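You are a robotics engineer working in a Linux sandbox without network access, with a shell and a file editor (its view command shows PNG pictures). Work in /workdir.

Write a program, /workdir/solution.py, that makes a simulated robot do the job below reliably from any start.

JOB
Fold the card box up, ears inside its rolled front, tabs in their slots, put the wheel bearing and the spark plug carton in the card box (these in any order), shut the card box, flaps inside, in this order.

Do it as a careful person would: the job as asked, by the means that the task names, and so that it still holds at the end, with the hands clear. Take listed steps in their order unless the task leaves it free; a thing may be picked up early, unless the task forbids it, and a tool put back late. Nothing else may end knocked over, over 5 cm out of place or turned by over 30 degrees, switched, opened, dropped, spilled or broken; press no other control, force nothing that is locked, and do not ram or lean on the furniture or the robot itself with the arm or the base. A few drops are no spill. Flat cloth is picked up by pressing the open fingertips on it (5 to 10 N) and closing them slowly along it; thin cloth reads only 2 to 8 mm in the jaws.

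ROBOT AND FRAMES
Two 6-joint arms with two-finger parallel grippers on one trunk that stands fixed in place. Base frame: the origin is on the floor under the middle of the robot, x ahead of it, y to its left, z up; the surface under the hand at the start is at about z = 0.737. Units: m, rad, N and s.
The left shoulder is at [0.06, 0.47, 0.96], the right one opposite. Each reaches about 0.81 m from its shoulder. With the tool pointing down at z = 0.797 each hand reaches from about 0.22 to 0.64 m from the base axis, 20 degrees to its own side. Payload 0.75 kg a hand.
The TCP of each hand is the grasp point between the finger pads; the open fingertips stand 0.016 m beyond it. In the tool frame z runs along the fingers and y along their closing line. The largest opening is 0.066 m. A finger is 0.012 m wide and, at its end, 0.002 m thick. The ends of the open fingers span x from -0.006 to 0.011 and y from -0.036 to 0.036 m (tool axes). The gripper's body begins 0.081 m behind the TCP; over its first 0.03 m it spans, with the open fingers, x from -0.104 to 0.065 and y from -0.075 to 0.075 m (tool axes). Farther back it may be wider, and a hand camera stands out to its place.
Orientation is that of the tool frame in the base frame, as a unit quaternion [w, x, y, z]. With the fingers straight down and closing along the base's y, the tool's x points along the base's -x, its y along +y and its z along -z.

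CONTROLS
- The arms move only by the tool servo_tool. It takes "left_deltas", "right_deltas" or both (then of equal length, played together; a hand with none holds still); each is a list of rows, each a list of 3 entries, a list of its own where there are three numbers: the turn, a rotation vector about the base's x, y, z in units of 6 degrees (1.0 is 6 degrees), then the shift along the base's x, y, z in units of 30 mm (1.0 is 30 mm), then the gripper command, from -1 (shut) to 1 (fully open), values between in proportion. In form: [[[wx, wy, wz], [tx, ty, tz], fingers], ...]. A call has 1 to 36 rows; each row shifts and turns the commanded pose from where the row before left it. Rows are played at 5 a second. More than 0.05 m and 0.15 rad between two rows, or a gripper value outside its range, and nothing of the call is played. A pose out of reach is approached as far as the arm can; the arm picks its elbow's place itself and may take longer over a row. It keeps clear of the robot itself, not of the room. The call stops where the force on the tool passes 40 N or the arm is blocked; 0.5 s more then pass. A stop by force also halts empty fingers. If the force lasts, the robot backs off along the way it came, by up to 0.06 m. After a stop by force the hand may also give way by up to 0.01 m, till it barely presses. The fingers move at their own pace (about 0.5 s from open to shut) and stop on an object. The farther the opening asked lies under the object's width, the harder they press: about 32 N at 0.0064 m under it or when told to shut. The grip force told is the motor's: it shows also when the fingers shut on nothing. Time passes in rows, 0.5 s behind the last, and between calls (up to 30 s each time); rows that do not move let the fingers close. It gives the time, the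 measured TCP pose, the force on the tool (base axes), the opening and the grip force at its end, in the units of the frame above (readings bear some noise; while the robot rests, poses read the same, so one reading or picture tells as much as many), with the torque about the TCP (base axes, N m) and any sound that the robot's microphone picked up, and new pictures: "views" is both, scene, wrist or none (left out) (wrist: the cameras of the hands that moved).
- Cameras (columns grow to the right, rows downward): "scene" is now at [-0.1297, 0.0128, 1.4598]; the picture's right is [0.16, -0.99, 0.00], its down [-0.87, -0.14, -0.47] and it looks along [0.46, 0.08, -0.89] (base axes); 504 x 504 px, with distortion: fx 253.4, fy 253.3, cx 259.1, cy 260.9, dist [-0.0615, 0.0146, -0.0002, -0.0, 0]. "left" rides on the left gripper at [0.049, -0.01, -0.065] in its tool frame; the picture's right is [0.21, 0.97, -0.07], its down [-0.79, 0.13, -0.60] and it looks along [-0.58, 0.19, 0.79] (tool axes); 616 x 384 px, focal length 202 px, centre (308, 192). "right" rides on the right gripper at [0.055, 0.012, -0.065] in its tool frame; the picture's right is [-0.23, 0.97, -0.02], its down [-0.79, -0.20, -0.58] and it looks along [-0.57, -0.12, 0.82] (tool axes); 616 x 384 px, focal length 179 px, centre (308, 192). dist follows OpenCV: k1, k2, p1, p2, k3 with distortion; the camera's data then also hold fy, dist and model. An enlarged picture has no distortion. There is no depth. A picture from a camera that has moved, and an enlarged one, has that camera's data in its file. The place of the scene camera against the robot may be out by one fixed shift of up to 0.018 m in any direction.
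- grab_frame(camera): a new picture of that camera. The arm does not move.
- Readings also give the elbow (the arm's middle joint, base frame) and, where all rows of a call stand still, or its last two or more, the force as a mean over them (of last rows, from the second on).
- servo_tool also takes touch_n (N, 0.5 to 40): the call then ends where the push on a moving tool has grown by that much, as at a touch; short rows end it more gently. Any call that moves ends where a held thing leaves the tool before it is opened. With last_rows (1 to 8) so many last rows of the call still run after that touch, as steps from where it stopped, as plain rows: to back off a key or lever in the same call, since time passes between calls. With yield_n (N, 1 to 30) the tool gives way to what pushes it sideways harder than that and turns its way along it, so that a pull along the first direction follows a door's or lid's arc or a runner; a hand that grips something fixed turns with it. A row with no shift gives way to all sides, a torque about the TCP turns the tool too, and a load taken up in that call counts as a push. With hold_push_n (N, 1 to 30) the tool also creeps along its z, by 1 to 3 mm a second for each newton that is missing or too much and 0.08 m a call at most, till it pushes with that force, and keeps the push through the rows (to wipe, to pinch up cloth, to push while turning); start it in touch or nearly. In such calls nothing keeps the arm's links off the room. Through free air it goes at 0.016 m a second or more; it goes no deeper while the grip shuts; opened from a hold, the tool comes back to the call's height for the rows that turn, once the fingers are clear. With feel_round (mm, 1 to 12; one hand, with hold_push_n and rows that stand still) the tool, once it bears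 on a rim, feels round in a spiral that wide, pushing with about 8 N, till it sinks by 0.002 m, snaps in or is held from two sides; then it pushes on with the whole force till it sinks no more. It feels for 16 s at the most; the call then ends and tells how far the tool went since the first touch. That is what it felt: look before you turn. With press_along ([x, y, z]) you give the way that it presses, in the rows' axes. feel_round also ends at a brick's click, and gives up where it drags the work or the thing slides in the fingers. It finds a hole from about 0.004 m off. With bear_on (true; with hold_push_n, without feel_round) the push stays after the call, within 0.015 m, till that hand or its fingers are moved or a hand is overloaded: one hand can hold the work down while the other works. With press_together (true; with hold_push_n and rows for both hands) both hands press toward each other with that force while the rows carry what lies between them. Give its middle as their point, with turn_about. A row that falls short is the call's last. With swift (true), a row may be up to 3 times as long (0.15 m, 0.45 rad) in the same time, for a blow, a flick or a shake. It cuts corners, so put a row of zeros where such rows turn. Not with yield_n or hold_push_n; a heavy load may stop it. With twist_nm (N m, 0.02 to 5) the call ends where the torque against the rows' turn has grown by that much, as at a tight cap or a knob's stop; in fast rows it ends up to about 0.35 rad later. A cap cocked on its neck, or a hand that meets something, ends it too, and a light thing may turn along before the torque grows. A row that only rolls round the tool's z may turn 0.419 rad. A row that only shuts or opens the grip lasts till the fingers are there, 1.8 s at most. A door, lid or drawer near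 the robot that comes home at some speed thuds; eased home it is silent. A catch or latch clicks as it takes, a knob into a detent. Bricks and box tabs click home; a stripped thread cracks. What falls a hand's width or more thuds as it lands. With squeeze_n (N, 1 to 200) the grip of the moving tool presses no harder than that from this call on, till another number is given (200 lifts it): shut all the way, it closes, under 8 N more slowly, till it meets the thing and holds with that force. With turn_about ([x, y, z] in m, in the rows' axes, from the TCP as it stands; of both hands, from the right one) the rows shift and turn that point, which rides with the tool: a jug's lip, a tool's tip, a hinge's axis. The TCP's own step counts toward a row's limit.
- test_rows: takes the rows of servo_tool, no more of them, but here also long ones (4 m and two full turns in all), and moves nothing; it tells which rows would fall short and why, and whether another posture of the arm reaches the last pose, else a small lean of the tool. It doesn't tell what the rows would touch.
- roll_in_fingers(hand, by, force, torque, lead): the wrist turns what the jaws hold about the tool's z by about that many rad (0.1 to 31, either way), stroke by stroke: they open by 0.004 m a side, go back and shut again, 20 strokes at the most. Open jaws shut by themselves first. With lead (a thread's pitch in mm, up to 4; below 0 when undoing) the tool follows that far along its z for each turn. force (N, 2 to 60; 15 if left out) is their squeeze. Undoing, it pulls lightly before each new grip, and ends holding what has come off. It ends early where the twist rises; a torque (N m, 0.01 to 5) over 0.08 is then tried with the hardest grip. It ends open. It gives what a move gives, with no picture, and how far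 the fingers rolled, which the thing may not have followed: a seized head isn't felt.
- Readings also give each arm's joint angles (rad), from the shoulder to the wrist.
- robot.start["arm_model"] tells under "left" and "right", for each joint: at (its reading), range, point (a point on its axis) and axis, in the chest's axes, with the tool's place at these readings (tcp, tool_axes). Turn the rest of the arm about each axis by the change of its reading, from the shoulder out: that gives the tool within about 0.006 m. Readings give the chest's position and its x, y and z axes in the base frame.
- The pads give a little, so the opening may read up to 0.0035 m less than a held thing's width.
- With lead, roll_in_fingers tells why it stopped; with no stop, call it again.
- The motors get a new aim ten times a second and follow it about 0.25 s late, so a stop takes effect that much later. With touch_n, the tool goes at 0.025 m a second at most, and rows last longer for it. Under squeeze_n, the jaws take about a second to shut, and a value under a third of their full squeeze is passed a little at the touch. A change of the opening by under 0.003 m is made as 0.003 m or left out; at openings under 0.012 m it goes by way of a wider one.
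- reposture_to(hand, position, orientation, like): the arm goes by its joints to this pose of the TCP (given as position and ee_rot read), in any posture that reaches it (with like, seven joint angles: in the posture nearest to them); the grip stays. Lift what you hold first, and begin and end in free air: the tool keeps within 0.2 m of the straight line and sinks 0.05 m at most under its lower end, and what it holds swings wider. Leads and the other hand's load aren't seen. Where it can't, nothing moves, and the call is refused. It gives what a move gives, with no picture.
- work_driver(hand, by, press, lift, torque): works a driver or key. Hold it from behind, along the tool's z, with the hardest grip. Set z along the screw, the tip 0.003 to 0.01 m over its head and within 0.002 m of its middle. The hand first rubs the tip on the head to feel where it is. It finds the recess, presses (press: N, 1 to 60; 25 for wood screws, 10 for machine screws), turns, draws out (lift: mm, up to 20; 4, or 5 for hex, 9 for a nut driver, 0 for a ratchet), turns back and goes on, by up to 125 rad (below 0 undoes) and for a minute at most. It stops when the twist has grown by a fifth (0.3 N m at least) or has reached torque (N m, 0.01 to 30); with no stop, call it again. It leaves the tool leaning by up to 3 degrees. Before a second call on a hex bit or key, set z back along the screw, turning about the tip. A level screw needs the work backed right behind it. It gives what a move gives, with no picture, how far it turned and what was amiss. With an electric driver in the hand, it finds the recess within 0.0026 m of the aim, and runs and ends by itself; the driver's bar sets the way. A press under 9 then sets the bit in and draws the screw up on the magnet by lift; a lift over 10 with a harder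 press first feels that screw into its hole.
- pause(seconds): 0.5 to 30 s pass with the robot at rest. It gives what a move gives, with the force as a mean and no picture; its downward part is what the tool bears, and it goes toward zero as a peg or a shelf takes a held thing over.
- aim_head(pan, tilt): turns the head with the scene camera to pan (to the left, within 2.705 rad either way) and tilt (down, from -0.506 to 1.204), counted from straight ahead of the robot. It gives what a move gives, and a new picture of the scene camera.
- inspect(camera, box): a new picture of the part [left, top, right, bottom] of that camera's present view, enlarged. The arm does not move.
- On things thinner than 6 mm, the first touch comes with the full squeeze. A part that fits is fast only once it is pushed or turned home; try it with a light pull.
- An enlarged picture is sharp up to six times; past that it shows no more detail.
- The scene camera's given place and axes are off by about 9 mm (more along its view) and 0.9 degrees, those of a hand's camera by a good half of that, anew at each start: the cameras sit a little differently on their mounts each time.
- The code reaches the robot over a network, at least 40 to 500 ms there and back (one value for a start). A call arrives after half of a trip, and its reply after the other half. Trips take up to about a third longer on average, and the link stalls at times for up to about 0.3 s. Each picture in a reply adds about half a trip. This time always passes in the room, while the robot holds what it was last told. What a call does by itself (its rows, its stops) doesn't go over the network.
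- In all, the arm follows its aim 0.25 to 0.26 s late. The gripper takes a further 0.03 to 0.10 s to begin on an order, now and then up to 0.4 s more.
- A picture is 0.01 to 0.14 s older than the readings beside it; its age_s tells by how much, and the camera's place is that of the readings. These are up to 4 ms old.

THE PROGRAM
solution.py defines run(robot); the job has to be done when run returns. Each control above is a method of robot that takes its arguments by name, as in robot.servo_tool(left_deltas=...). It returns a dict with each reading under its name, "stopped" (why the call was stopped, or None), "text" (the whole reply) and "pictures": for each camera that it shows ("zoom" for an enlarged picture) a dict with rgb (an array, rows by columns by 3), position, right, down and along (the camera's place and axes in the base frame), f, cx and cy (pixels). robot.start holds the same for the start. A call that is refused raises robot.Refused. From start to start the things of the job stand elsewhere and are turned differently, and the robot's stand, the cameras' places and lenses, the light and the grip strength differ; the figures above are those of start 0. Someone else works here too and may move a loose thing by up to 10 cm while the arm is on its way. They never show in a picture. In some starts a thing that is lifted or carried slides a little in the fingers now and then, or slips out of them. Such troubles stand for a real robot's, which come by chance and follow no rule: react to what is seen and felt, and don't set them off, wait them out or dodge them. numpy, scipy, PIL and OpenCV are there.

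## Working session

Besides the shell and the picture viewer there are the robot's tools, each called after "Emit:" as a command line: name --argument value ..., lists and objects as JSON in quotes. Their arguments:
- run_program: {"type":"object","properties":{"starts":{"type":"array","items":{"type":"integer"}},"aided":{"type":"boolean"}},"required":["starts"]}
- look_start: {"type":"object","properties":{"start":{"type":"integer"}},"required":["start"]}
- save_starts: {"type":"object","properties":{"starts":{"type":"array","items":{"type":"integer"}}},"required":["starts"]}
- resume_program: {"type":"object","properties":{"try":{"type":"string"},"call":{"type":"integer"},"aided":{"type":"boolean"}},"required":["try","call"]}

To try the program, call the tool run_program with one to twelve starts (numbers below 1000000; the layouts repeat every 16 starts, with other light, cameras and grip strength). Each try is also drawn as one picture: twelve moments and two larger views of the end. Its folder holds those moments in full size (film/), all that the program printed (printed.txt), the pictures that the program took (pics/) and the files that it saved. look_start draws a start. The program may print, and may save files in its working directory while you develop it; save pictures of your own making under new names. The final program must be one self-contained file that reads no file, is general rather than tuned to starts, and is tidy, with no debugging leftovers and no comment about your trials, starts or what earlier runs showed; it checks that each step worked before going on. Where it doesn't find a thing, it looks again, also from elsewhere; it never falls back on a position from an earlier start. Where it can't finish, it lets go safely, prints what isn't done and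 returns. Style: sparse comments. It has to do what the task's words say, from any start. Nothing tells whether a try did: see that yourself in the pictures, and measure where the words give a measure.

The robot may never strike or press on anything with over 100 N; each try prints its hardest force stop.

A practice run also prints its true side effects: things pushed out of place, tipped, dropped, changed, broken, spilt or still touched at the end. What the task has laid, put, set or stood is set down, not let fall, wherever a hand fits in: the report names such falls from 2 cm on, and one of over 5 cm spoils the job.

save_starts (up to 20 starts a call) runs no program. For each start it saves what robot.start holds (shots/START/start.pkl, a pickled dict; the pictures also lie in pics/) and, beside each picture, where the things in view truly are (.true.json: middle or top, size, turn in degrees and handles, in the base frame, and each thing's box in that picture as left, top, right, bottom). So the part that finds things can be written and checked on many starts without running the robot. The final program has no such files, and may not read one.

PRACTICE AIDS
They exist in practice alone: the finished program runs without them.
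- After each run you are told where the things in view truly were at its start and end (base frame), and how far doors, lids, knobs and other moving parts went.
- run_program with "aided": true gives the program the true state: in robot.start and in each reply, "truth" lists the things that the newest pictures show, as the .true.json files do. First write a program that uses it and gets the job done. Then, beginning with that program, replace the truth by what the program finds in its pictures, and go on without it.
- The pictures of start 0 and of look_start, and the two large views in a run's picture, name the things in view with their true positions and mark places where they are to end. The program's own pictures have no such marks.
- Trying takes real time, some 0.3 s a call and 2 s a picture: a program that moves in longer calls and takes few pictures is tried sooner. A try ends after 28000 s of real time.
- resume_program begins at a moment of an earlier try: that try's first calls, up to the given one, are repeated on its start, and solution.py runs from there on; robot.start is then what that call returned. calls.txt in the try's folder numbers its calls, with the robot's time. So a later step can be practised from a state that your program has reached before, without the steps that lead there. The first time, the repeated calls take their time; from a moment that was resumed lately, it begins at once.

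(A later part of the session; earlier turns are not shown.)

```bash
cd /workdir && cat src/20_see.py src/24_model.py
```

```text
# ---------------------------------------------------------------- cameras

class View:
    """A picture without distortion, with its camera's place."""

    def __init__(self, picture):
        self.rgb = np.asarray(picture["rgb"])
        self.f = float(picture["f"])
        self.centre = vec(picture["cx"], picture["cy"]) - 0.5
        self.position = 1000 * np.array(picture["position"], float)
        axes = np.column_stack([picture["right"], picture["down"], picture["along"]])
        self.axes = Rotation.from_matrix(axes).as_matrix()

    def project(self, points):
        local = (points - self.position) @ self.axes
        return local[..., :2] / np.maximum(local[..., 2:], 1e-3) * self.f + self.centre

    def on_level(self, pixels, z):
        flat = (np.asarray(pixels, float) - self.centre) / self.f
        rays = np.concatenate([flat, np.ones(flat.shape[:-1] + (1,))], -1) @ self.axes.T
        return self.position + rays * (z - self.position[2]) / rays[..., 2:]

    def holds(self, pixels, margin=4):
        size = vec(self.rgb.shape[1], self.rgb.shape[0])
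        return np.all((pixels > margin) & (pixels < size - 1 - margin), -1)

    def hides(self, balls, points):
        """Which points lie behind any of the balls: rows of x, y, z and radius."""
        rays = points - self.position
        far = np.linalg.norm(rays, axis=1)[:, None]
        centres = balls[:, :3] - self.position
        along = rays / far @ centres.T
        return np.any((np.sum(centres ** 2, 1) - along ** 2 < (balls[:, 3] + 5) ** 2) & (along < far + 5), 1)

    def from_above(self, xs, ys, z):
        """The picture laid on a level grid: rows go with xs, columns with ys."""
        x, y = np.meshgrid(xs, ys, indexing="ij")
        pixels = self.project(np.stack([x, y, np.full(x.shape, z)], -1)).astype(np.float32)
        return cv2.remap(self.rgb, pixels[..., 0], pixels[..., 1], cv2.INTER_LINEAR, borderMode=cv2.BORDER_REPLICATE)


class Place:
    """Where the box stands: the middle of its bottom on the bench, and its turn."""

    def __init__(self, origin, yaw):
        self.origin, self.yaw = np.array(origin, float), float(yaw)
        self.axes = about_z(yaw)

    def world(self, points):
        return np.asarray(points, float) @ self.axes.T + self.origin

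    def local(self, points):
        return (np.asarray(points, float) - self.origin) @ self.axes

    def pose(self, point, axes):
        return self.world(point), self.axes @ axes


# ---------------------------------------------------------------- the flat blank
# Box axes: x along the front wall, y from the front to the lid, z up from the bench.

CARD = 3.0
HALF_OUTLINE = np.array([
    (0, 292.7), (60.9, 292.7), (72.1, 253.4), (77.9, 253.4), (77.9, 246), (117.3, 230.6), (117.3, 170), (109.4, 154.2),
    (101.4, 141.9), (92.8, 132.6), (85.1, 127.5), (78, 126.3), (78, 120.3), (81.5, 120.3), (85, 123.6),
    (118.1, 123.6), (128, 103.5), (128, 68), (129.7, 68), (129.7, -68), (128, -68), (128, -109),
    (117.6, -128.6), (85.1, -128.6), (83.1, -120.8), (79.2, -120.8), (76.2, -172.9), (62.4, -172.9), (61, -175.8),
    (29.5, -175.8), (27.8, -172.9), (0, -172.9)])
OUTLINE = np.vstack([HALF_OUTLINE[:-1], (HALF_OUTLINE * (-1, 1))[:0:-1]])


def edge_points(corners, step=4.0, skip=()):
    """Points along the sides of a polygon, with their outward normals."""
    points, normals = [], []
    x, y = corners.T
    sense = np.sign(np.sum(x * np.roll(y, -1) - y * np.roll(x, -1)))
    for side, (a, b) in enumerate(zip(corners, np.roll(corners, -1, 0))):
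        length = np.linalg.norm(b - a)
        if length < 8.5 or side in skip:
            continue
        along, count = (b - a) / length, int((length - 3) / step) + 1
        points += [a + along * (2 + (length - 4) * (i + 0.5) / count) for i in range(count)]
        normals += [sense * vec(along[1], -along[0])] * count
    return np.pad(points, ((0, 0), (0, 1))), np.pad(normals, ((0, 0), (0, 1)))


RIM, RIM_NORMALS = edge_points(OUTLINE)
RIM[:, 2] = CARD


def warmth(rgb, blue=1.6):
    """High on card, and low on the bench even where that shines."""
    return np.sqrt(np.maximum(rgb @ np.float32([1, 1, -blue]), 0) + 20)


def spot_blank(view, bench):
    """Rough place of the blank, from the contrast along its outline."""
    step, half = 4.0, 70
    xs, ys = np.arange(0, 860, step), np.arange(-400, 700, step)
    top = warmth(view.from_above(xs, ys, bench), 1.9)
    middle, best = vec(0, 58, 0), (-np.inf, None)
    for yaw in range(-180, 180, 3):
        corners = (np.pad(OUTLINE, ((0, 0), (0, 1))) - middle) @ about_z(yaw).T / step + half
        shape = np.zeros((2 * half + 1,) * 2, np.float32)
        cv2.fillPoly(shape, [np.round(corners[:, 1::-1] * 16).astype(np.int32)], 1.0, shift=4)
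        shape -= cv2.GaussianBlur(shape, (0, 0), 2.5)
        score = cv2.filter2D(top, -1, shape / shape[shape > 0].sum())
        i, j = np.unravel_index(score.argmax(), score.shape)
        if score[i, j] > best[0]:
            best = score[i, j], Place(vec(xs[i], ys[j], bench) - about_z(yaw) @ middle, yaw)
    return best[1] if best[0] > 1.3 else None


def find_rim(view, place, reach):
    """The light-to-dark steps near the blank's outline: model points, their pixels and the edge normals."""
    light = cv2.GaussianBlur(view.rgb[..., :2].mean(-1).astype(np.float32), (0, 0), 0.7)
    pixels = view.project(place.world(RIM))
    along = view.project(place.world(RIM + np.cross(RIM_NORMALS, UP))) - pixels
    normals = np.column_stack([along[:, 1], -along[:, 0]]) / (np.linalg.norm(along, axis=1)[:, None] + 1e-9)
    offsets = np.arange(-reach - 3, reach + 3.01, 0.5)
    lines = pixels[:, None] + normals[:, None] * offsets[:, None]
    profile = map_coordinates(light, [lines[..., 1], lines[..., 0]], order=1, mode="nearest")
    fall = profile[:, :-2] - profile[:, 2:]
    k, rows = fall[:, 5:-5].argmax(1) + 5, np.arange(len(pixels))
    a, b, c = fall[rows, k - 1], fall[rows, k], fall[rows, k + 1]
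    offset = offsets[k + 1] + 0.25 * (a - c) / np.minimum(a - 2 * b + c, -1e-6)
    inner, outer = profile[rows, k - 4], profile[rows, k + 6]
    good = view.holds(pixels) & (np.abs(offset) < reach) & (inner > 1.25 * outer) & (inner > 60)
    return RIM[good], (pixels + normals * offset[:, None])[good], normals[good]


def align_view(view, place, reaches):
    """Corrects the camera's place until the blank's outline fits; returns the edge points that agree."""
    for reach in reaches:
        points, pixels, normals = find_rim(view, place, reach)
        if len(points) < 30:
            return points[:0], pixels[:0], normals[:0]
        position, axes = view.position, view.axes

        def misfit(x):
            view.position, view.axes = position + 5 * x[:3], turned(x[3:]) @ axes
            return np.append(np.sum((view.project(place.world(points)) - pixels) * normals, 1), 0.03 * reach * x)

        found = least_squares(misfit, np.zeros(6), loss="cauchy", f_scale=max(reach / 8, 0.3))
        good = np.abs(misfit(found.x)[:-6]) < 0.8
    return points[good], pixels[good], normals[good]


def place_hand_view(view, arm, q, error):
    tcp, axes = arm.true_tcp(q, error)
    view.position = tcp + axes @ (arm.mount[0] + error[13:16])
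    view.axes = axes @ turned(error[16:19]) @ arm.mount[1]
    view.f = arm.focal * (1 + error[19])


def calibrate(arms, shots, places):
    """Fits the errors of the arms and the blank's places to the shots: (place index, arm, q, view, edge points)."""
    count = len(arms) * len(Arm.SPREAD)

    def unpack(x):
        errors = dict(zip(arms, x[:count].reshape(len(arms), -1) * Arm.SPREAD))
        level = places[0].origin[2] + 5 * x[count]
        moves = x[count + 1:].reshape(-1, 3)
        return [Place((*(p.origin[:2] + 5 * m[:2]), level), p.yaw + m[2]) for p, m in zip(places, moves)], errors

    def misfit(x):
        there, errors = unpack(x)
        parts = []
        for index, arm, q, view, (points, pixels, normals) in shots:
            place_hand_view(view, arm, q, errors[arm])
            parts.append(np.sum((view.project(there[index].world(points)) - pixels) * normals, 1))
        return np.concatenate(parts + [2.0 * x[:count]])

    first = np.concatenate([arm.error / Arm.SPREAD for arm in arms] + [np.zeros(1 + 3 * len(places))])
    found = least_squares(misfit, first, xtol=1e-5, loss="soft_l1", f_scale=1.5)
    there, errors = unpack(found.x)
    for arm in arms:
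        arm.error = errors[arm]
    parts = np.split(misfit(found.x), np.cumsum([len(shot[4][0]) for shot in shots]))[:-1]
    return there, np.array([np.sqrt(np.mean(part ** 2)) for part in parts])


# ---------------------------------------------------------------- the box as it is folded

def mirrored(half):
    return half + [(-x, y) for x, y in half[::-1]]


def build_panels():
    """For each panel: its parent, a point on its crease, the way it leads from there, and its flat outline."""
    panels = {
        "bottom": (None, None, None, mirrored([(81.5, -71.5), (81.5, 71.5)])),
        "front": ("bottom", (0, -71.5), (0, -1), mirrored([(83, -119.7), (83, -71.5)])),
        "top": ("front", (0, -119.7), (0, -1), mirrored([(78.9, -126.3), (79.2, -119.7)])),
        "inner": ("top", (0, -126.3), (0, -1), mirrored([(27.8, -172.9), (29.5, -175.8), (61, -175.8), (62.4, -172.9),
                                                         (76.2, -172.9), (78.9, -126.3)])),
        "back": ("bottom", (0, 71.5), (0, 1), mirrored([(81.5, 71.5), (81.5, 119.7)])),
        "lid": ("back", (0, 119.7), (0, 1), mirrored([(77.3, 119.7), (77.3, 253)])),
        "flap": ("lid", (0, 253), (0, 1), mirrored([(72.1, 253), (60.9, 292.7)]))}
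    for s in (1, -1):
        for name, parent, point, way, outline in (
                ("side", "bottom", (81.5, 0), (1, 0), [(81.5, -68), (129.7, -68), (129.7, 68), (81.5, 68)]),
                ("front ear", ("side", s), (0, -68), (0, -1),
                 [(85, -128.6), (117.6, -128.6), (128, -109), (128, -68), (85, -68)]),
                ("back ear", ("side", s), (0, 68), (0, 1),
                 [(85, 68), (128, 68), (128, 103.5), (118.1, 123.6), (85, 123.6)]),
                ("wing", "lid", (77, 0), (1, 0), [(77, 126.3), (85.1, 127.5), (92.8, 132.6), (101.4, 141.9),
                                                  (109.4, 154.2), (117.3, 170), (117.3, 230.6), (77, 246)])):
            panels[name, s] = parent, (s * point[0], point[1]), (s * way[0], way[1]), [(s * x, y) for x, y in outline[::s]]
    return panels


PANELS = build_panels()
FLAT = {name: 0.0 for name in PANELS if name != "bottom"}


def cut_sides(name):
    """Which sides of a panel's outline are cut edges and not creases."""
    creases = [(vec(*point), vec(*way)) for other, (parent, point, way, _) in PANELS.items()
               if parent and name in (other, parent)]
    outline = np.array(PANELS[name][3])
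    return [not any(abs((a - point) @ way) + abs((b - point) @ way) < 1 for point, way in creases)
            for a, b in zip(outline, np.roll(outline, -1, 0))]


def panel_frames(place, angles):
    """For each panel, the turn and shift that take its flat coordinates into the room."""
    frames = {"bottom": (place.axes, place.origin)}
    for name in FLAT:
        parent, point, way, _ = PANELS[name]
        pivot, turn = vec(*point, CARD / 2), turned(vec(way[1], -way[0], 0) * angles[name])
        axes, origin = frames[parent]
        frames[name] = axes @ turn, origin + axes @ (pivot - turn @ pivot)
    return frames


def render(view, place, angles):
    """A drawing of the box at twice the view's size, card light and cut edges darker, with its depths."""
    size = 2 * np.array(view.rgb.shape[:2])
    shade, depth = np.zeros(size, np.float32), np.full(size, 1e5, np.float32)
    for name, (axes, origin) in panel_frames(place, angles).items():
        outer = np.pad(PANELS[name][3], ((0, 0), (0, 1))) @ axes.T + origin
        inner = outer + CARD * axes[:, 2]
        faces = [(inner, axes[:, 2], 1.0), (outer, -axes[:, 2], 1.0)]
        for i, cut in enumerate(cut_sides(name)):
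            j = (i + 1) % len(outer)
            normal = unit(np.cross(outer[j] - outer[i], axes[:, 2]))
            faces.append((np.array([outer[i], outer[j], inner[j], inner[i]]), normal, 0.35 if cut or normal[2] < 0.3 else 1.0))
        for corners, normal, light in faces:
            distance = normal @ (corners[0] - view.position)
            pixels = 2 * view.project(corners) + 0.5
            low, high = np.maximum(pixels.min(0).astype(int), 0), np.minimum(pixels.max(0).astype(int) + 2, size[::-1])
            if distance > -1 or np.any(high <= low):
                continue
            mask = np.zeros(high[::-1] - low[::-1], np.uint8)
            cv2.fillPoly(mask, [np.round((pixels - low) * 16).astype(np.int32)], 1, shift=4)
            u, v = (((np.arange(low[k], high[k]) - 0.5) / 2 - view.centre[k]) / view.f for k in (0, 1))
            n, far = normal @ view.axes, (corners - view.position) @ view.axes[:, 2]
            z = np.clip(distance / np.minimum(n[0] * u + n[1] * v[:, None] + n[2], -1e-6), far.min(), far.max())
            window = np.s_[low[1]:high[1], low[0]:high[0]]
            nearer = (mask > 0) & (z < depth[window])
            depth[window][nearer], shade[window][nearer] = z[nearer], light * (0.8 + 0.2 * normal[2])
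    return shade, depth


def bands(picture, pixels, normals, reach):
    """Samples of a picture on narrow bands across edges: by edge, by step across it, by step along it."""
    steps = np.arange(-reach - 0.5, reach + 0.51, 0.5)
    along = normals[:, ::-1] * (1, -1)
    spots = (pixels[:, None] + normals[:, None] * steps[:, None])[:, :, None] \
        + along[:, None, None] * np.arange(-4, 4.1)[:, None]
    return map_coordinates(picture, [spots[..., 1], spots[..., 0]], order=1, mode="nearest")


def plain_card(view, *band):
    """How much the picture looks like a face of card along bands: warm and light, and not dashed as cut edges are."""
    rgb = cv2.GaussianBlur(view.rgb.astype(np.float32), (0, 0), 0.6)
    return bands(warmth(rgb), *band).mean(2) - 1.5 * bands(np.sqrt(rgb[..., :2].sum(2) + 20), *band).std(2)


def slope(profiles):
    return profiles[:, 2:] - profiles[:, :-2]


def match_edges(view, place, angles, covers, reach):
    """Seeks the drawing's edges in the picture: panel numbers, flat points, pixels, normals and how well they match."""
    shade, depth = render(view, place, angles)
    drawing = cv2.GaussianBlur(cv2.resize(shade, view.rgb.shape[1::-1], interpolation=cv2.INTER_AREA), (0, 0), 1.0)
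    parts = []
    for number, (name, (axes, origin)) in enumerate(panel_frames(place, angles).items()):
        points, outward = edge_points(np.array(PANELS[name][3]))
        points[:, 2] = CARD * (axes[:, 2] @ (view.position - origin) > 0)
        parts.append((np.full(len(points), number), points, points @ axes.T + origin, np.cross(outward, UP) @ axes.T))
    numbers, points, spots, along = (np.concatenate(part) for part in zip(*parts))
    pixels = view.project(spots)
    normals = (view.project(spots + along) - pixels)[:, ::-1] * (1, -1)
    normals /= np.linalg.norm(normals, axis=1)[:, None] + 1e-9
    behind = map_coordinates(cv2.dilate(depth, np.ones((3, 3))), (2 * pixels.T + 0.5)[::-1], order=0, mode="nearest")
    expected = slope(bands(drawing, pixels, normals, 4).mean(2))
    seen = view.holds(pixels) & ((spots - view.position) @ view.axes[:, 2] < behind + 3) \
        & (np.abs(expected[:, 6:11]).max(1) > 0.09) & ~view.hides(covers, spots)
    numbers, points, pixels, normals, expected = (a[seen] for a in (numbers, points, pixels, normals, expected))
    windows = np.lib.stride_tricks.sliding_window_view(slope(plain_card(view, pixels, normals, reach + 4.5)), 17, 1)
    fit = np.einsum("ijk,ik->ij", windows, expected) / np.linalg.norm(expected, axis=1)[:, None]
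    likeness = fit / np.sqrt(np.sum(windows ** 2, 2) + 0.3)
    rows, k = np.arange(len(fit)), (fit * np.maximum(likeness, 0) ** 2)[:, 1:-1].argmax(1) + 1
    a, b, c = fit[rows, k - 1], fit[rows, k], fit[rows, k + 1]
    offset = k / 2 - reach - 0.5 + np.clip(0.25 * (a - c) / np.minimum(a - 2 * b + c, -1e-6), -0.5, 0.5)
    good = (likeness[rows, k] > 0.6) & (b >= np.maximum(a, c))
    return numbers, points, pixels + normals * offset[:, None], normals, good


def fit_box(view, place, angles, spreads, covers, reaches=(12, 6, 3, 2)):
    """Fits the box's place, and the crease angles named in spreads; also gives the share of edges that agree."""
    names, guess = list(spreads), angles
    for reach in reaches:
        numbers, points, pixels, normals, good = match_edges(view, place, angles, covers, reach)
        if good.sum() < 30:
            return place, angles, 0.0

        def unpack(x, start=place):
            return Place(start.origin + vec(x[0], x[1], 0), start.yaw + x[2]), {**guess, **dict(zip(names, x[3:]))}

        def misfit(x):
            axes, origins = (np.array(part)[numbers] for part in zip(*panel_frames(*unpack(x)).values()))
            spots = np.einsum("ijk,ik->ij", axes, points) + origins
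            error = np.sum((view.project(spots) - pixels) * normals, 1)[good] / max(reach / 6, 0.6)
            return np.append(np.sign(error) * np.sqrt(np.log1p(error ** 2)),
                             [2 * (a - guess[name]) / spreads[name] for name, a in zip(names, x[3:])])

        found = least_squares(misfit, [0, 0, 0] + [angles[name] for name in names], method="lm", xtol=1e-4, ftol=1e-4)
        place, angles = unpack(found.x)
    return place, angles, np.sum(np.abs(found.fun[:good.sum()]) < 1.3) / len(good)


def seek_box(view, place, angles):
    """Rough place of a box that is not where it was, from the slopes of its drawing."""
    def slopes(picture):
        picture = cv2.GaussianBlur(cv2.resize(picture, (252, 252), interpolation=cv2.INTER_AREA), (0, 0), 1.5)
        field = np.dstack(np.gradient(picture))
        return field / (np.linalg.norm(field, axis=2, keepdims=True) + 0.2)

    seen, best = slopes(warmth(view.rgb)), (-np.inf, place)
    middle = view.on_level(view.centre, place.origin[2])
    for yaw in place.yaw + np.arange(-30, 31, 3):
        trial = Place(middle - about_z(yaw) @ vec(0, 55, 0), yaw)
        drawn = slopes(8 * render(view, trial, angles)[0])
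        score = cv2.matchTemplate(np.pad(seen, ((70, 70), (70, 70), (0, 0))), drawn, cv2.TM_CCORR)
        i, j = np.unravel_index(score.argmax(), score.shape)
        if score[i, j] > best[0]:
            pixel = view.project(trial.origin) + vec(j - 70, i - 70) * len(view.rgb) / 252
            best = score[i, j], Place(view.on_level(pixel, place.origin[2]), yaw)
    return best[1]


def seek_angle(view, place, angles, name, covers, choices):
    """The one among the choices for a crease's angle that shows the most edges where they should be."""
    def support(angle):
        good = match_edges(view, place, {**angles, name: angle}, covers, 2.5)[-1]
        return good.sum() - 0.4 * len(good)

    return float(max(choices, key=support))


# ---------------------------------------------------------------- the things to pack

class Item:
    """Where a thing lies: the middle of its foot, the heading of its length, its width and its length."""

    def __init__(self, foot, heading, width, length):
        self.foot, self.heading, self.width, self.length = foot, heading, width, length


def spot_bearing(view, near, radius):
    """The bearing, by its red seal between two steel rings."""
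    xs, ys = (np.arange(c - radius, c + radius) for c in near[:2])
    top = view.from_above(xs, ys, near[2] + 18).astype(np.float32)
    redness, best = top[..., 0] - top[..., 1], (35.0, None)
    distance = np.hypot(*np.mgrid[-30:31, -30:31])
    for size in np.arange(44, 61, 2.0):
        seal, inner, outer = (np.clip(1.5 * (width * size - np.abs(distance - middle * size)), 0, 1)
                              for middle, width in ((0.365, 0.058), (0.26, 0.04), (0.47, 0.04)))
        score = np.minimum(*(cv2.filter2D(redness, -1, seal / seal.sum() - steel / steel.sum()) for steel in (inner, outer)))
        i, j = np.unravel_index(score.argmax(), score.shape)
        if score[i, j] > best[0]:
            best = score[i, j], Item(vec(xs[i], ys[j], near[2]), None, size, size)
    return best[1]


def spot_carton(view, near, radius):
    """The carton, as the blue patch that has the outline of a long block."""
    red, green, blue = cv2.GaussianBlur(view.rgb.astype(np.float32), (0, 0), 0.8).transpose(2, 0, 1)
    mask = ((blue > 1.6 * red + 8) & (blue > 1.08 * green)).astype(np.uint8)
    mask = cv2.morphologyEx(cv2.morphologyEx(mask, cv2.MORPH_CLOSE, np.ones((9, 9))), cv2.MORPH_OPEN, np.ones((3, 3)))
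    ways = np.array([(cos(a), sin(a)) for a in range(0, 360, 6)]).T
    block = np.array([(x, y, z) for x in (-0.5, 0.5) for y in (-0.5, 0.5) for z in (0, 1)])
    usual, best = vec(88, 24, 22), (2.5, None)
    for patch in cv2.findContours(mask, cv2.RETR_EXTERNAL, cv2.CHAIN_APPROX_SIMPLE)[0]:
        patch = patch[:, 0].astype(float)
        (x, y), sides, turn = cv2.minAreaRect(view.on_level(patch, near[2] + 11)[:, :2].astype(np.float32))
        if not 65 < max(sides) < 140 or min(sides) < 15 or np.hypot(x - near[0], y - near[1]) > 1.5 * radius:
            continue
        scale = np.linalg.norm(vec(x, y, near[2]) - view.position) / view.f

        def misfit(p):
            corners = view.project(block * p[3:] @ about_z(p[2]).T + vec(p[0], p[1], near[2]))
            return np.append(scale * ((corners @ ways).max(0) - (patch @ ways).max(0) - 1), (p[3:] - usual) / vec(2, 0.6, 0.6))

        found = least_squares(misfit, [x, y, turn + 90 * (sides[1] > sides[0]), *usual], loss="soft_l1")
        scatter = np.sqrt(np.mean(found.fun ** 2))
        if scatter < best[0]:
            best = scatter, Item(vec(*found.x[:2], near[2]), found.x[2], found.x[4], found.x[3])
    return best[1]
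```

```bash
cd /workdir && cat src/30_base.py src/50_items.py src/60_job.py
```

```text
# ---------------------------------------------------------------- looking and calibrating

NOMINAL_BENCH = 742.0
# Tilt about the way from the shoulder, tilt along it, roll and height of the hand for the calibration pictures.
SURVEY = [(0, 10, 0, 170), (22, 5, 45, 120), (10, 25, 90, 130), (-18, 5, 75, 90), (0, 30, 0, 75),
          (18, 5, -75, 90), (-10, 25, -90, 130), (-22, 5, -45, 120), (0, -12, 0, 110)]


class Bench(Rig):
    """The robot with what it has measured of itself and of the box."""

    def __init__(self, robot):
        super().__init__(robot)
        self.place = None
        self.angles, self.loose = dict(FLAT), set()
        self.shots, self.surveyed = [], []
        self.scene_fix = np.zeros(3), np.eye(3)
        for arm in self.arms:
            view = View(robot.start["pictures"][arm.side])
            tcp, axes = arm.tcp(arm.measured_q)
            arm.mount, arm.focal = (axes.T @ (view.position - tcp), axes.T @ view.axes), view.f

    def parking(self, arm):
        return vec(330, 60 - 400 * arm.sign, 1000), tool(20 * arm.sign)

    def aim_head(self, pan=0.15, tilt=0.95):
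        self.head = self.note(self.robot.aim_head(pan=pan, tilt=tilt))["pictures"]["scene"]

    def zoom(self, point, radius):
        """An enlarged scene picture round a point."""
        head = View(self.head)
        local = (point - head.position - self.scene_fix[0]) @ (self.scene_fix[1] @ head.axes)
        lens = np.array([[head.f, 0, self.head["cx"]], [0, self.head.get("fy", head.f), self.head["cy"]], [0, 0, 1]])
        u, v = cv2.projectPoints(local[None], np.zeros(3), np.zeros(3), lens,
                                 np.array(self.head.get("dist", np.zeros(5)), float))[0].ravel()
        side = len(head.rgb)
        half = int(np.clip(head.f * radius / local[2], side / 12, side / 2))
        u, v = (int(np.clip(c, half, side - half)) for c in (u, v))
        reply = self.robot.inspect(camera="scene", box=[u - half, v - half, u + half, v + half])
        view = View(reply["pictures"]["zoom"])
        view.position, view.axes = view.position + self.scene_fix[0], self.scene_fix[1] @ view.axes
        return view

    def hand_view(self, arm, reply=None):
        reply = reply or self.robot.grab_frame(camera=arm.side)
        view = View(reply["pictures"][arm.side])
        place_hand_view(view, arm, arm.measured_q, arm.error)
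        return view

    def survey_pose(self, arm, sideways, forward, roll, height):
        target = self.place.world((0, 40 - 70 * arm.sign, 0))
        way = unit((target - arm.shoulder) * (1, 1, 0))
        axes = turned(way * sideways) @ tool(np.degrees(np.arctan2(way[1], way[0])), forward, roll)
        sight = axes @ vec(-0.3, 0, 0.95)
        tip = target + sight * (height + 80) / sight[2] - axes @ (arm.mount[0] - TIP)
        tip[2] = max(tip[2], target[2] + 70)
        body = tip[0] - 130 * axes[0, 2]
        tip[0] += np.clip(body, 270, 460) - body
        while arm.solve((tip, axes))[2] < 45:
            tip -= 10 * way
        return tip, axes

    def survey(self, stations):
        """Calibrates arms and cameras on the flat blank; False if too few of the pictures agree."""
        index, shots, counts = len(self.surveyed), list(self.shots), []
        for arm in self.arms:
            for station in stations:
                reply = self.move(arm, self.survey_pose(arm, *station), speed=30, opening=FULL_OPENING, rest=2, views="wrist")
                view = self.hand_view(arm, reply)
                edges = align_view(view, self.place, (12, 5, 3, 2) if index else (40, 25, 12, 5, 3, 2))
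                if len(edges[0]) > 70:
                    shots.append((index, arm, arm.measured_q, view, edges))
                view.rgb = None
                counts.append(len(edges[0]))
            self.move(arm, self.parking(arm), speed=35)
        places = self.surveyed + [self.place]
        while all(2 * sum(shot[:2] == (index, arm) for shot in shots) > len(stations) for arm in self.arms):
            places, scatter = calibrate(self.arms, shots, places)
            trace("calibrated", min(counts), len(shots), places[-1].origin, places[-1].yaw, scatter.mean(), scatter.max())
            if scatter.max() < 1.0:
                self.shots, self.surveyed, self.place = shots, places, places[-1]
                self.align_scene(self.zoom(self.place.world((0, 58, 0)), 290))
                return True
            del shots[scatter.argmax()]
        return False

    def align_scene(self, view):
        position, axes = view.position, view.axes
        rough = spot_blank(view, self.place.origin[2])
        turn = about_z(self.place.yaw - rough.yaw)
        view.position, view.axes = self.place.origin + turn @ (position - rough.origin), turn @ axes
        edges = align_view(view, self.place, (12, 6, 3, 2, 2))
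        self.scene_fix = self.scene_fix[0] + view.position - position, view.axes @ axes.T @ self.scene_fix[1]

    def covers(self):
        return np.vstack([arm.balls(arm.measured_q, arm.width) for arm in self.arms])

    def look(self, sought=None, choices=range(0, 131, 5)):
        """Measures where the box stands and how its loose panels lie; the sought crease may be at any angle."""
        view, covers = self.zoom(self.place.world((0, 55, 20)), 270), self.covers()
        before = self.place, dict(self.angles)
        spreads = {name: 3.0 for name in self.loose}
        place, angles, share = fit_box(view, self.place, self.angles, spreads, covers)
        if share < 0.6:
            other = fit_box(view, seek_box(view, self.place, self.angles), self.angles, spreads, covers)
            place, angles, share = max((place, angles, share), other, key=lambda fit: fit[2])
        if sought:
            self.loose.add(sought)
            angles[sought] = seek_angle(view, place, angles, sought, covers, choices)
            place, angles, share = fit_box(view, place, angles, {**spreads, sought: 10.0}, covers, (6, 3, 2))
        self.place, self.angles = place, angles
        judge(self, view, before, covers, sought, share)
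        return angles.get(sought)


# ---------------------------------------------------------------- moving the bearing and the carton

SPOTTERS = {"bearing": spot_bearing, "carton": spot_carton}
SQUEEZE = {"bearing": 28, "carton": 7}
PLATE_EDGE = 172.0


class Packer(Folder):
    def find(self, name, near=None):
        """Looks for a thing with the scene camera, close by a place if one is given."""
        level = self.place.origin[2]
        for middle, radius in ([(near, 130)] if near is not None else []) + [
                (vec(410, -110, level), 250), (vec(400, 170, level), 270), (vec(400, -330, level), 250)]:
            item = SPOTTERS[name](self.zoom(middle, radius), middle, radius)
            if item:
                judge_item(self, name, item, "scene")
                return item
        raise Failed(f"the {name} is not in sight")

    def strain(self, pose):
        """How awkward a pose is for the right arm: 0 if it is well within reach and clear of the robot."""
        arm = self.right
        q = arm.solve(pose)
        balls = arm.balls(q, FULL_OPENING)[:-8]
        return sum(max(0, over) for over in (q[1] - 62, 36 - q[2], 18 - q[4], q[4] - 115, abs(q[5]) - 160,
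                                             PLATE_EDGE + 25 - np.min(balls[:, 0] - balls[:, 3])))

    def plan_grasp(self, item, target, heading):
        """Tool axes for taking a thing and for setting it down on the target, with its length along the heading."""
        def cost(plan):
            first, last, lean, tilt = plan
            return sum(10 * self.strain((foot + height * UP, tool(turn, lean) @ about_x(tilt))) + abs(turn - 65) / 30
                       for foot, turn in ((item.foot, first), (target, last)) for height in (5, 70)) \
                + abs(lean - 8) / 3 + abs(tilt)

        if item.heading is None:
            turns = [(first, last) for first in (0, 25, 50) for last in ((0, 25, 50) if heading is None else (heading,))]
        else:
            first = (item.heading + 45) % 180 - 45
            turns = [(first, first if heading is None else heading)]
        first, last, lean, tilt = min([(*pair, lean, tilt) for pair in turns for lean in (0, 8, 16, 24, 30)
                                       for tilt in (0, -8, 8, -16, 16, -24, 24)], key=cost)
        trace("grasp", first, last, lean, tilt, cost((first, last, lean, tilt)))
        return [tool(turn, lean) @ about_x(tilt) for turn in (first, last)]

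    def carry(self, name, item, target, heading, height):
        arm = self.right
        axes, there = self.plan_grasp(item, target, heading)
        self.rise(arm, 110)
        self.swing(arm, (item.foot + 70 * UP, axes), opening=FULL_OPENING)
        reply = self.move(arm, (item.foot + 45 * UP, axes), speed=12, rest=2, views="wrist")
        view = self.hand_view(arm, reply)
        keep("item_" + name, view, self.place, item)
        close = SPOTTERS[name](view, item.foot, 110)
        judge_item(self, name, close, "hand")
        item = close or item
        self.move(arm, (item.foot + 32 * UP, axes), (item.foot + 5 * UP, axes), speed=8, rest=2)
        self.grip(arm, 0, squeeze_n=SQUEEZE[name])
        trace("gripped", name, arm.width, item.width)
        self.carrying = True
        top = max(item.foot[2], target[2]) + 5 + height
        self.move(arm, (vec(*item.foot[:2], top), axes), (vec(*target[:2], top), there), (target + 16 * UP, there), speed=18)
        self.move(arm, (target + 4 * UP, there), speed=4, rest=2)
        self.carrying = False
        self.grip(arm, min(arm.width + 14, FULL_OPENING), squeeze_n=200)
        self.rise(arm)

    def bring(self, name, aim, height):
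        """Moves a thing to what aim() gives, a foot and a heading, and takes it up again if it slips."""
        near = None
        for _ in range(6):
            item = self.find(name, near)
            try:
                self.carry(name, item, *aim(), height)
                self.retire(self.right)
                return
            except Failed as trouble:
                trace("trouble", trouble)
                self.carrying = False
                near = vec(*self.right.pose[0][:2], item.foot[2])
                self.grip(self.right, FULL_OPENING, squeeze_n=200)
                self.retire(self.right)
        raise Failed(f"the {name} could not be moved")


# ---------------------------------------------------------------- the job

FRONT_WORK, LID_WORK = (388, 74, -5), (390, -12, 0)
SEATS = {"bearing": (-25, 0), "carton": (36, 4)}
PARKING = {"bearing": (285, -155), "carton": (535, -150)}
ROLLED = {"front": 89.5, "top": 81.0, "inner": 98.5, ("side", 1): 90.0, ("side", -1): 90.0,
          ("front ear", 1): 89.6, ("front ear", -1): 89.6}


class Job(Packer):
    def work_place(self, x, y, yaw):
        return Place((x, y, self.place.origin[2]), yaw)

    def expect(self, angles):
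        self.angles.update(angles)
        self.loose.update(angles)

    def prepare(self):
        for arm in self.arms:
            self.reposture(arm, self.parking(arm))
        self.aim_head()
        self.place = spot_blank(self.zoom(vec(400, 100, NOMINAL_BENCH), 400), NOMINAL_BENCH)
        self.survey(SURVEY[::2])
        learn_offset(self)
        for name, spot in PARKING.items():
            item = self.find(name)
            x, y = item.foot[:2]
            if y > -138 and 255 < x < 545 or y > -200 and 330 < x < 460 or y > -100:
                self.bring(name, lambda: (vec(*spot, self.place.origin[2]), None), 8)

    def position(self):
        target = self.work_place(*FRONT_WORK)
        for _ in range(6):
            if np.linalg.norm(self.place.origin - target.origin) < 8 and abs(self.place.yaw - target.yaw) < 3:
                break
            self.drag(target)
            self.look()
        for arm in self.arms:
            self.retire(arm)
        self.survey(SURVEY)
        self.stand_by(*self.arms)
        learn_offset(self)

    def sides(self):
        left, right = self.arms
        self.pry()
        self.stand_by(left, right)
        self.look(("side", 1))
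        self.hold(right, -30, -50, 40)
        self.look()
        self.fold_side(1)
        self.stand_by(left, right)
        self.expect({("side", 1): 88, ("front ear", 1): -12, ("back ear", 1): -12})
        self.look(("side", 1))
        self.hold(right, -95, -20, 0)
        self.take(left, self.sideways(left, 1, 0, 15), vec(84, 30, 24))
        self.tip(left, vec(-81.5, 0, 1.5), -32 * Y)
        self.let_go(left)
        self.stand_by(left, right)
        self.look(("side", -1))
        self.hold(right, 30, -50, 40)
        self.look()
        self.fold_side(-1)
        self.stand_by(left, right)
        self.expect({("side", -1): 88, ("front ear", -1): -12, ("back ear", -1): -12})
        self.look(("side", -1))

    def front_ears(self):
        left, right = self.arms
        for side in (1, -1):
            self.hold(left, 29 * side, 50, 60, slide=12 * side)
            self.look()
            self.fold_ear(right, side, 153, 7)
            self.stand_by(right, left)
            self.expect({("front ear", side): 90})
            self.look(("front ear", side))

    def front(self):
        left, right = self.arms
        self.hold(right, 0, -131, 0)
        self.take(left, self.sideways(left, 1, 0, 38), vec(-84, 35, 26))
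        self.tip(left, vec(0, -115, 1.5), 52 * X)
        self.let_go(left)
        self.stand_by(right, left)
        self.expect({"front": 2, "top": 15, "inner": 5})
        self.look("top", range(0, 50, 5))
        self.hold(left, 25, 45, 50)
        self.look()
        self.fold(right, self.lengthways(right, 20), vec(0, -71.5, 0), -Y, 96, 12, 88, 0)
        self.stand_by(right)
        self.expect({"front": 40})
        self.look("front", range(0, 70, 3))
        self.roll_front()
        trace("seated", self.seat_tabs())
        self.stand_by(right, left)
        self.angles.update(ROLLED)
        self.loose -= set(ROLLED)

    def back_ears(self):
        left, right = self.arms
        self.look()
        self.take(right, self.lengthways(right, 0, 16), vec(0, -68.5, 14))
        self.shift(self.work_place(*LID_WORK))
        self.press(right, (0, 0, -12))
        self.look()
        for side in (-1, 1):
            self.fold_ear(left, side, 158, 7)
            self.stand_by(left)
            self.expect({("back ear", side): 92})
            self.look(("back ear", side))
        self.press(right, (0, 0, 0))

    def lid_flaps(self):
        left, right = self.arms
        for side in (-1, 1):
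            self.hold(left, side * 90, 200, 0, force=18)
            self.tip(right, vec(side * 81, 0, 1), side * 33 * Y)
            self.stand_by(left)
            self.look(("wing", side))
        self.let_go(right)
        self.look()
        self.hold(left, 0, 266, 0)
        self.take(right, self.sideways(right, 1, 0, 40), vec(-81.5, -22, 26))
        self.tip(right, vec(0, 245, 1.5), -34 * X)
        self.let_go(right)
        self.stand_by(left, right)
        self.look("flap")
        self.hold(right, 0, 142, 34, lean=36, skew=5)
        self.look()
        for side in (-1, 1):
            axes = self.sideways(left, side, 10, 8 + 6 * side) @ about_z(180)
            self.hover(left, axes, (90 * side, 250))
            self.fold(left, axes, vec(77 * side, 214, 0), X * side, 38.6, 7, 153 - 4 * side, 7)
            self.hover(left, axes, (40 * side, 300))
            self.expect({("wing", side): 92})
            self.look(("wing", side))
        self.fold(left, self.lengthways(left, 15), vec(0, 252, 0), Y, 38.8, 7, 100, 2)
        self.stand_by(right, left)

    def lid_up(self):
        right = self.right
        self.look("flap")
        self.take(right, self.sideways(right, 1, 0, 42), vec(-81.5, -22, 28))
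        self.press(right, (0, 0, -10))
        self.look()
        self.lift_lid()
        self.push_lid_up()
        self.let_go(right)
        self.stand_by(right)
        self.expect({"back": 46, "lid": 15})
        self.look("back", range(20, 70, 2))

    def pack(self):
        for name, seat in SEATS.items():
            self.retire(self.right)
            self.look()
            self.bring(name, lambda: (self.place.world((*seat, CARD)), 90 + self.place.yaw), 58)
        self.stand_by(self.right)
        self.look()

    def shut(self):
        self.lower_lid()
        self.expect({"back": 90, "lid": 63})
        self.look()
        self.tuck_flap()
        self.stand_by(*self.arms)
        self.expect({"back": 88, "lid": 91, "flap": 88})
        self.look("lid", range(50, 100, 2))
        for arm in self.arms:
            self.retire(arm)
```

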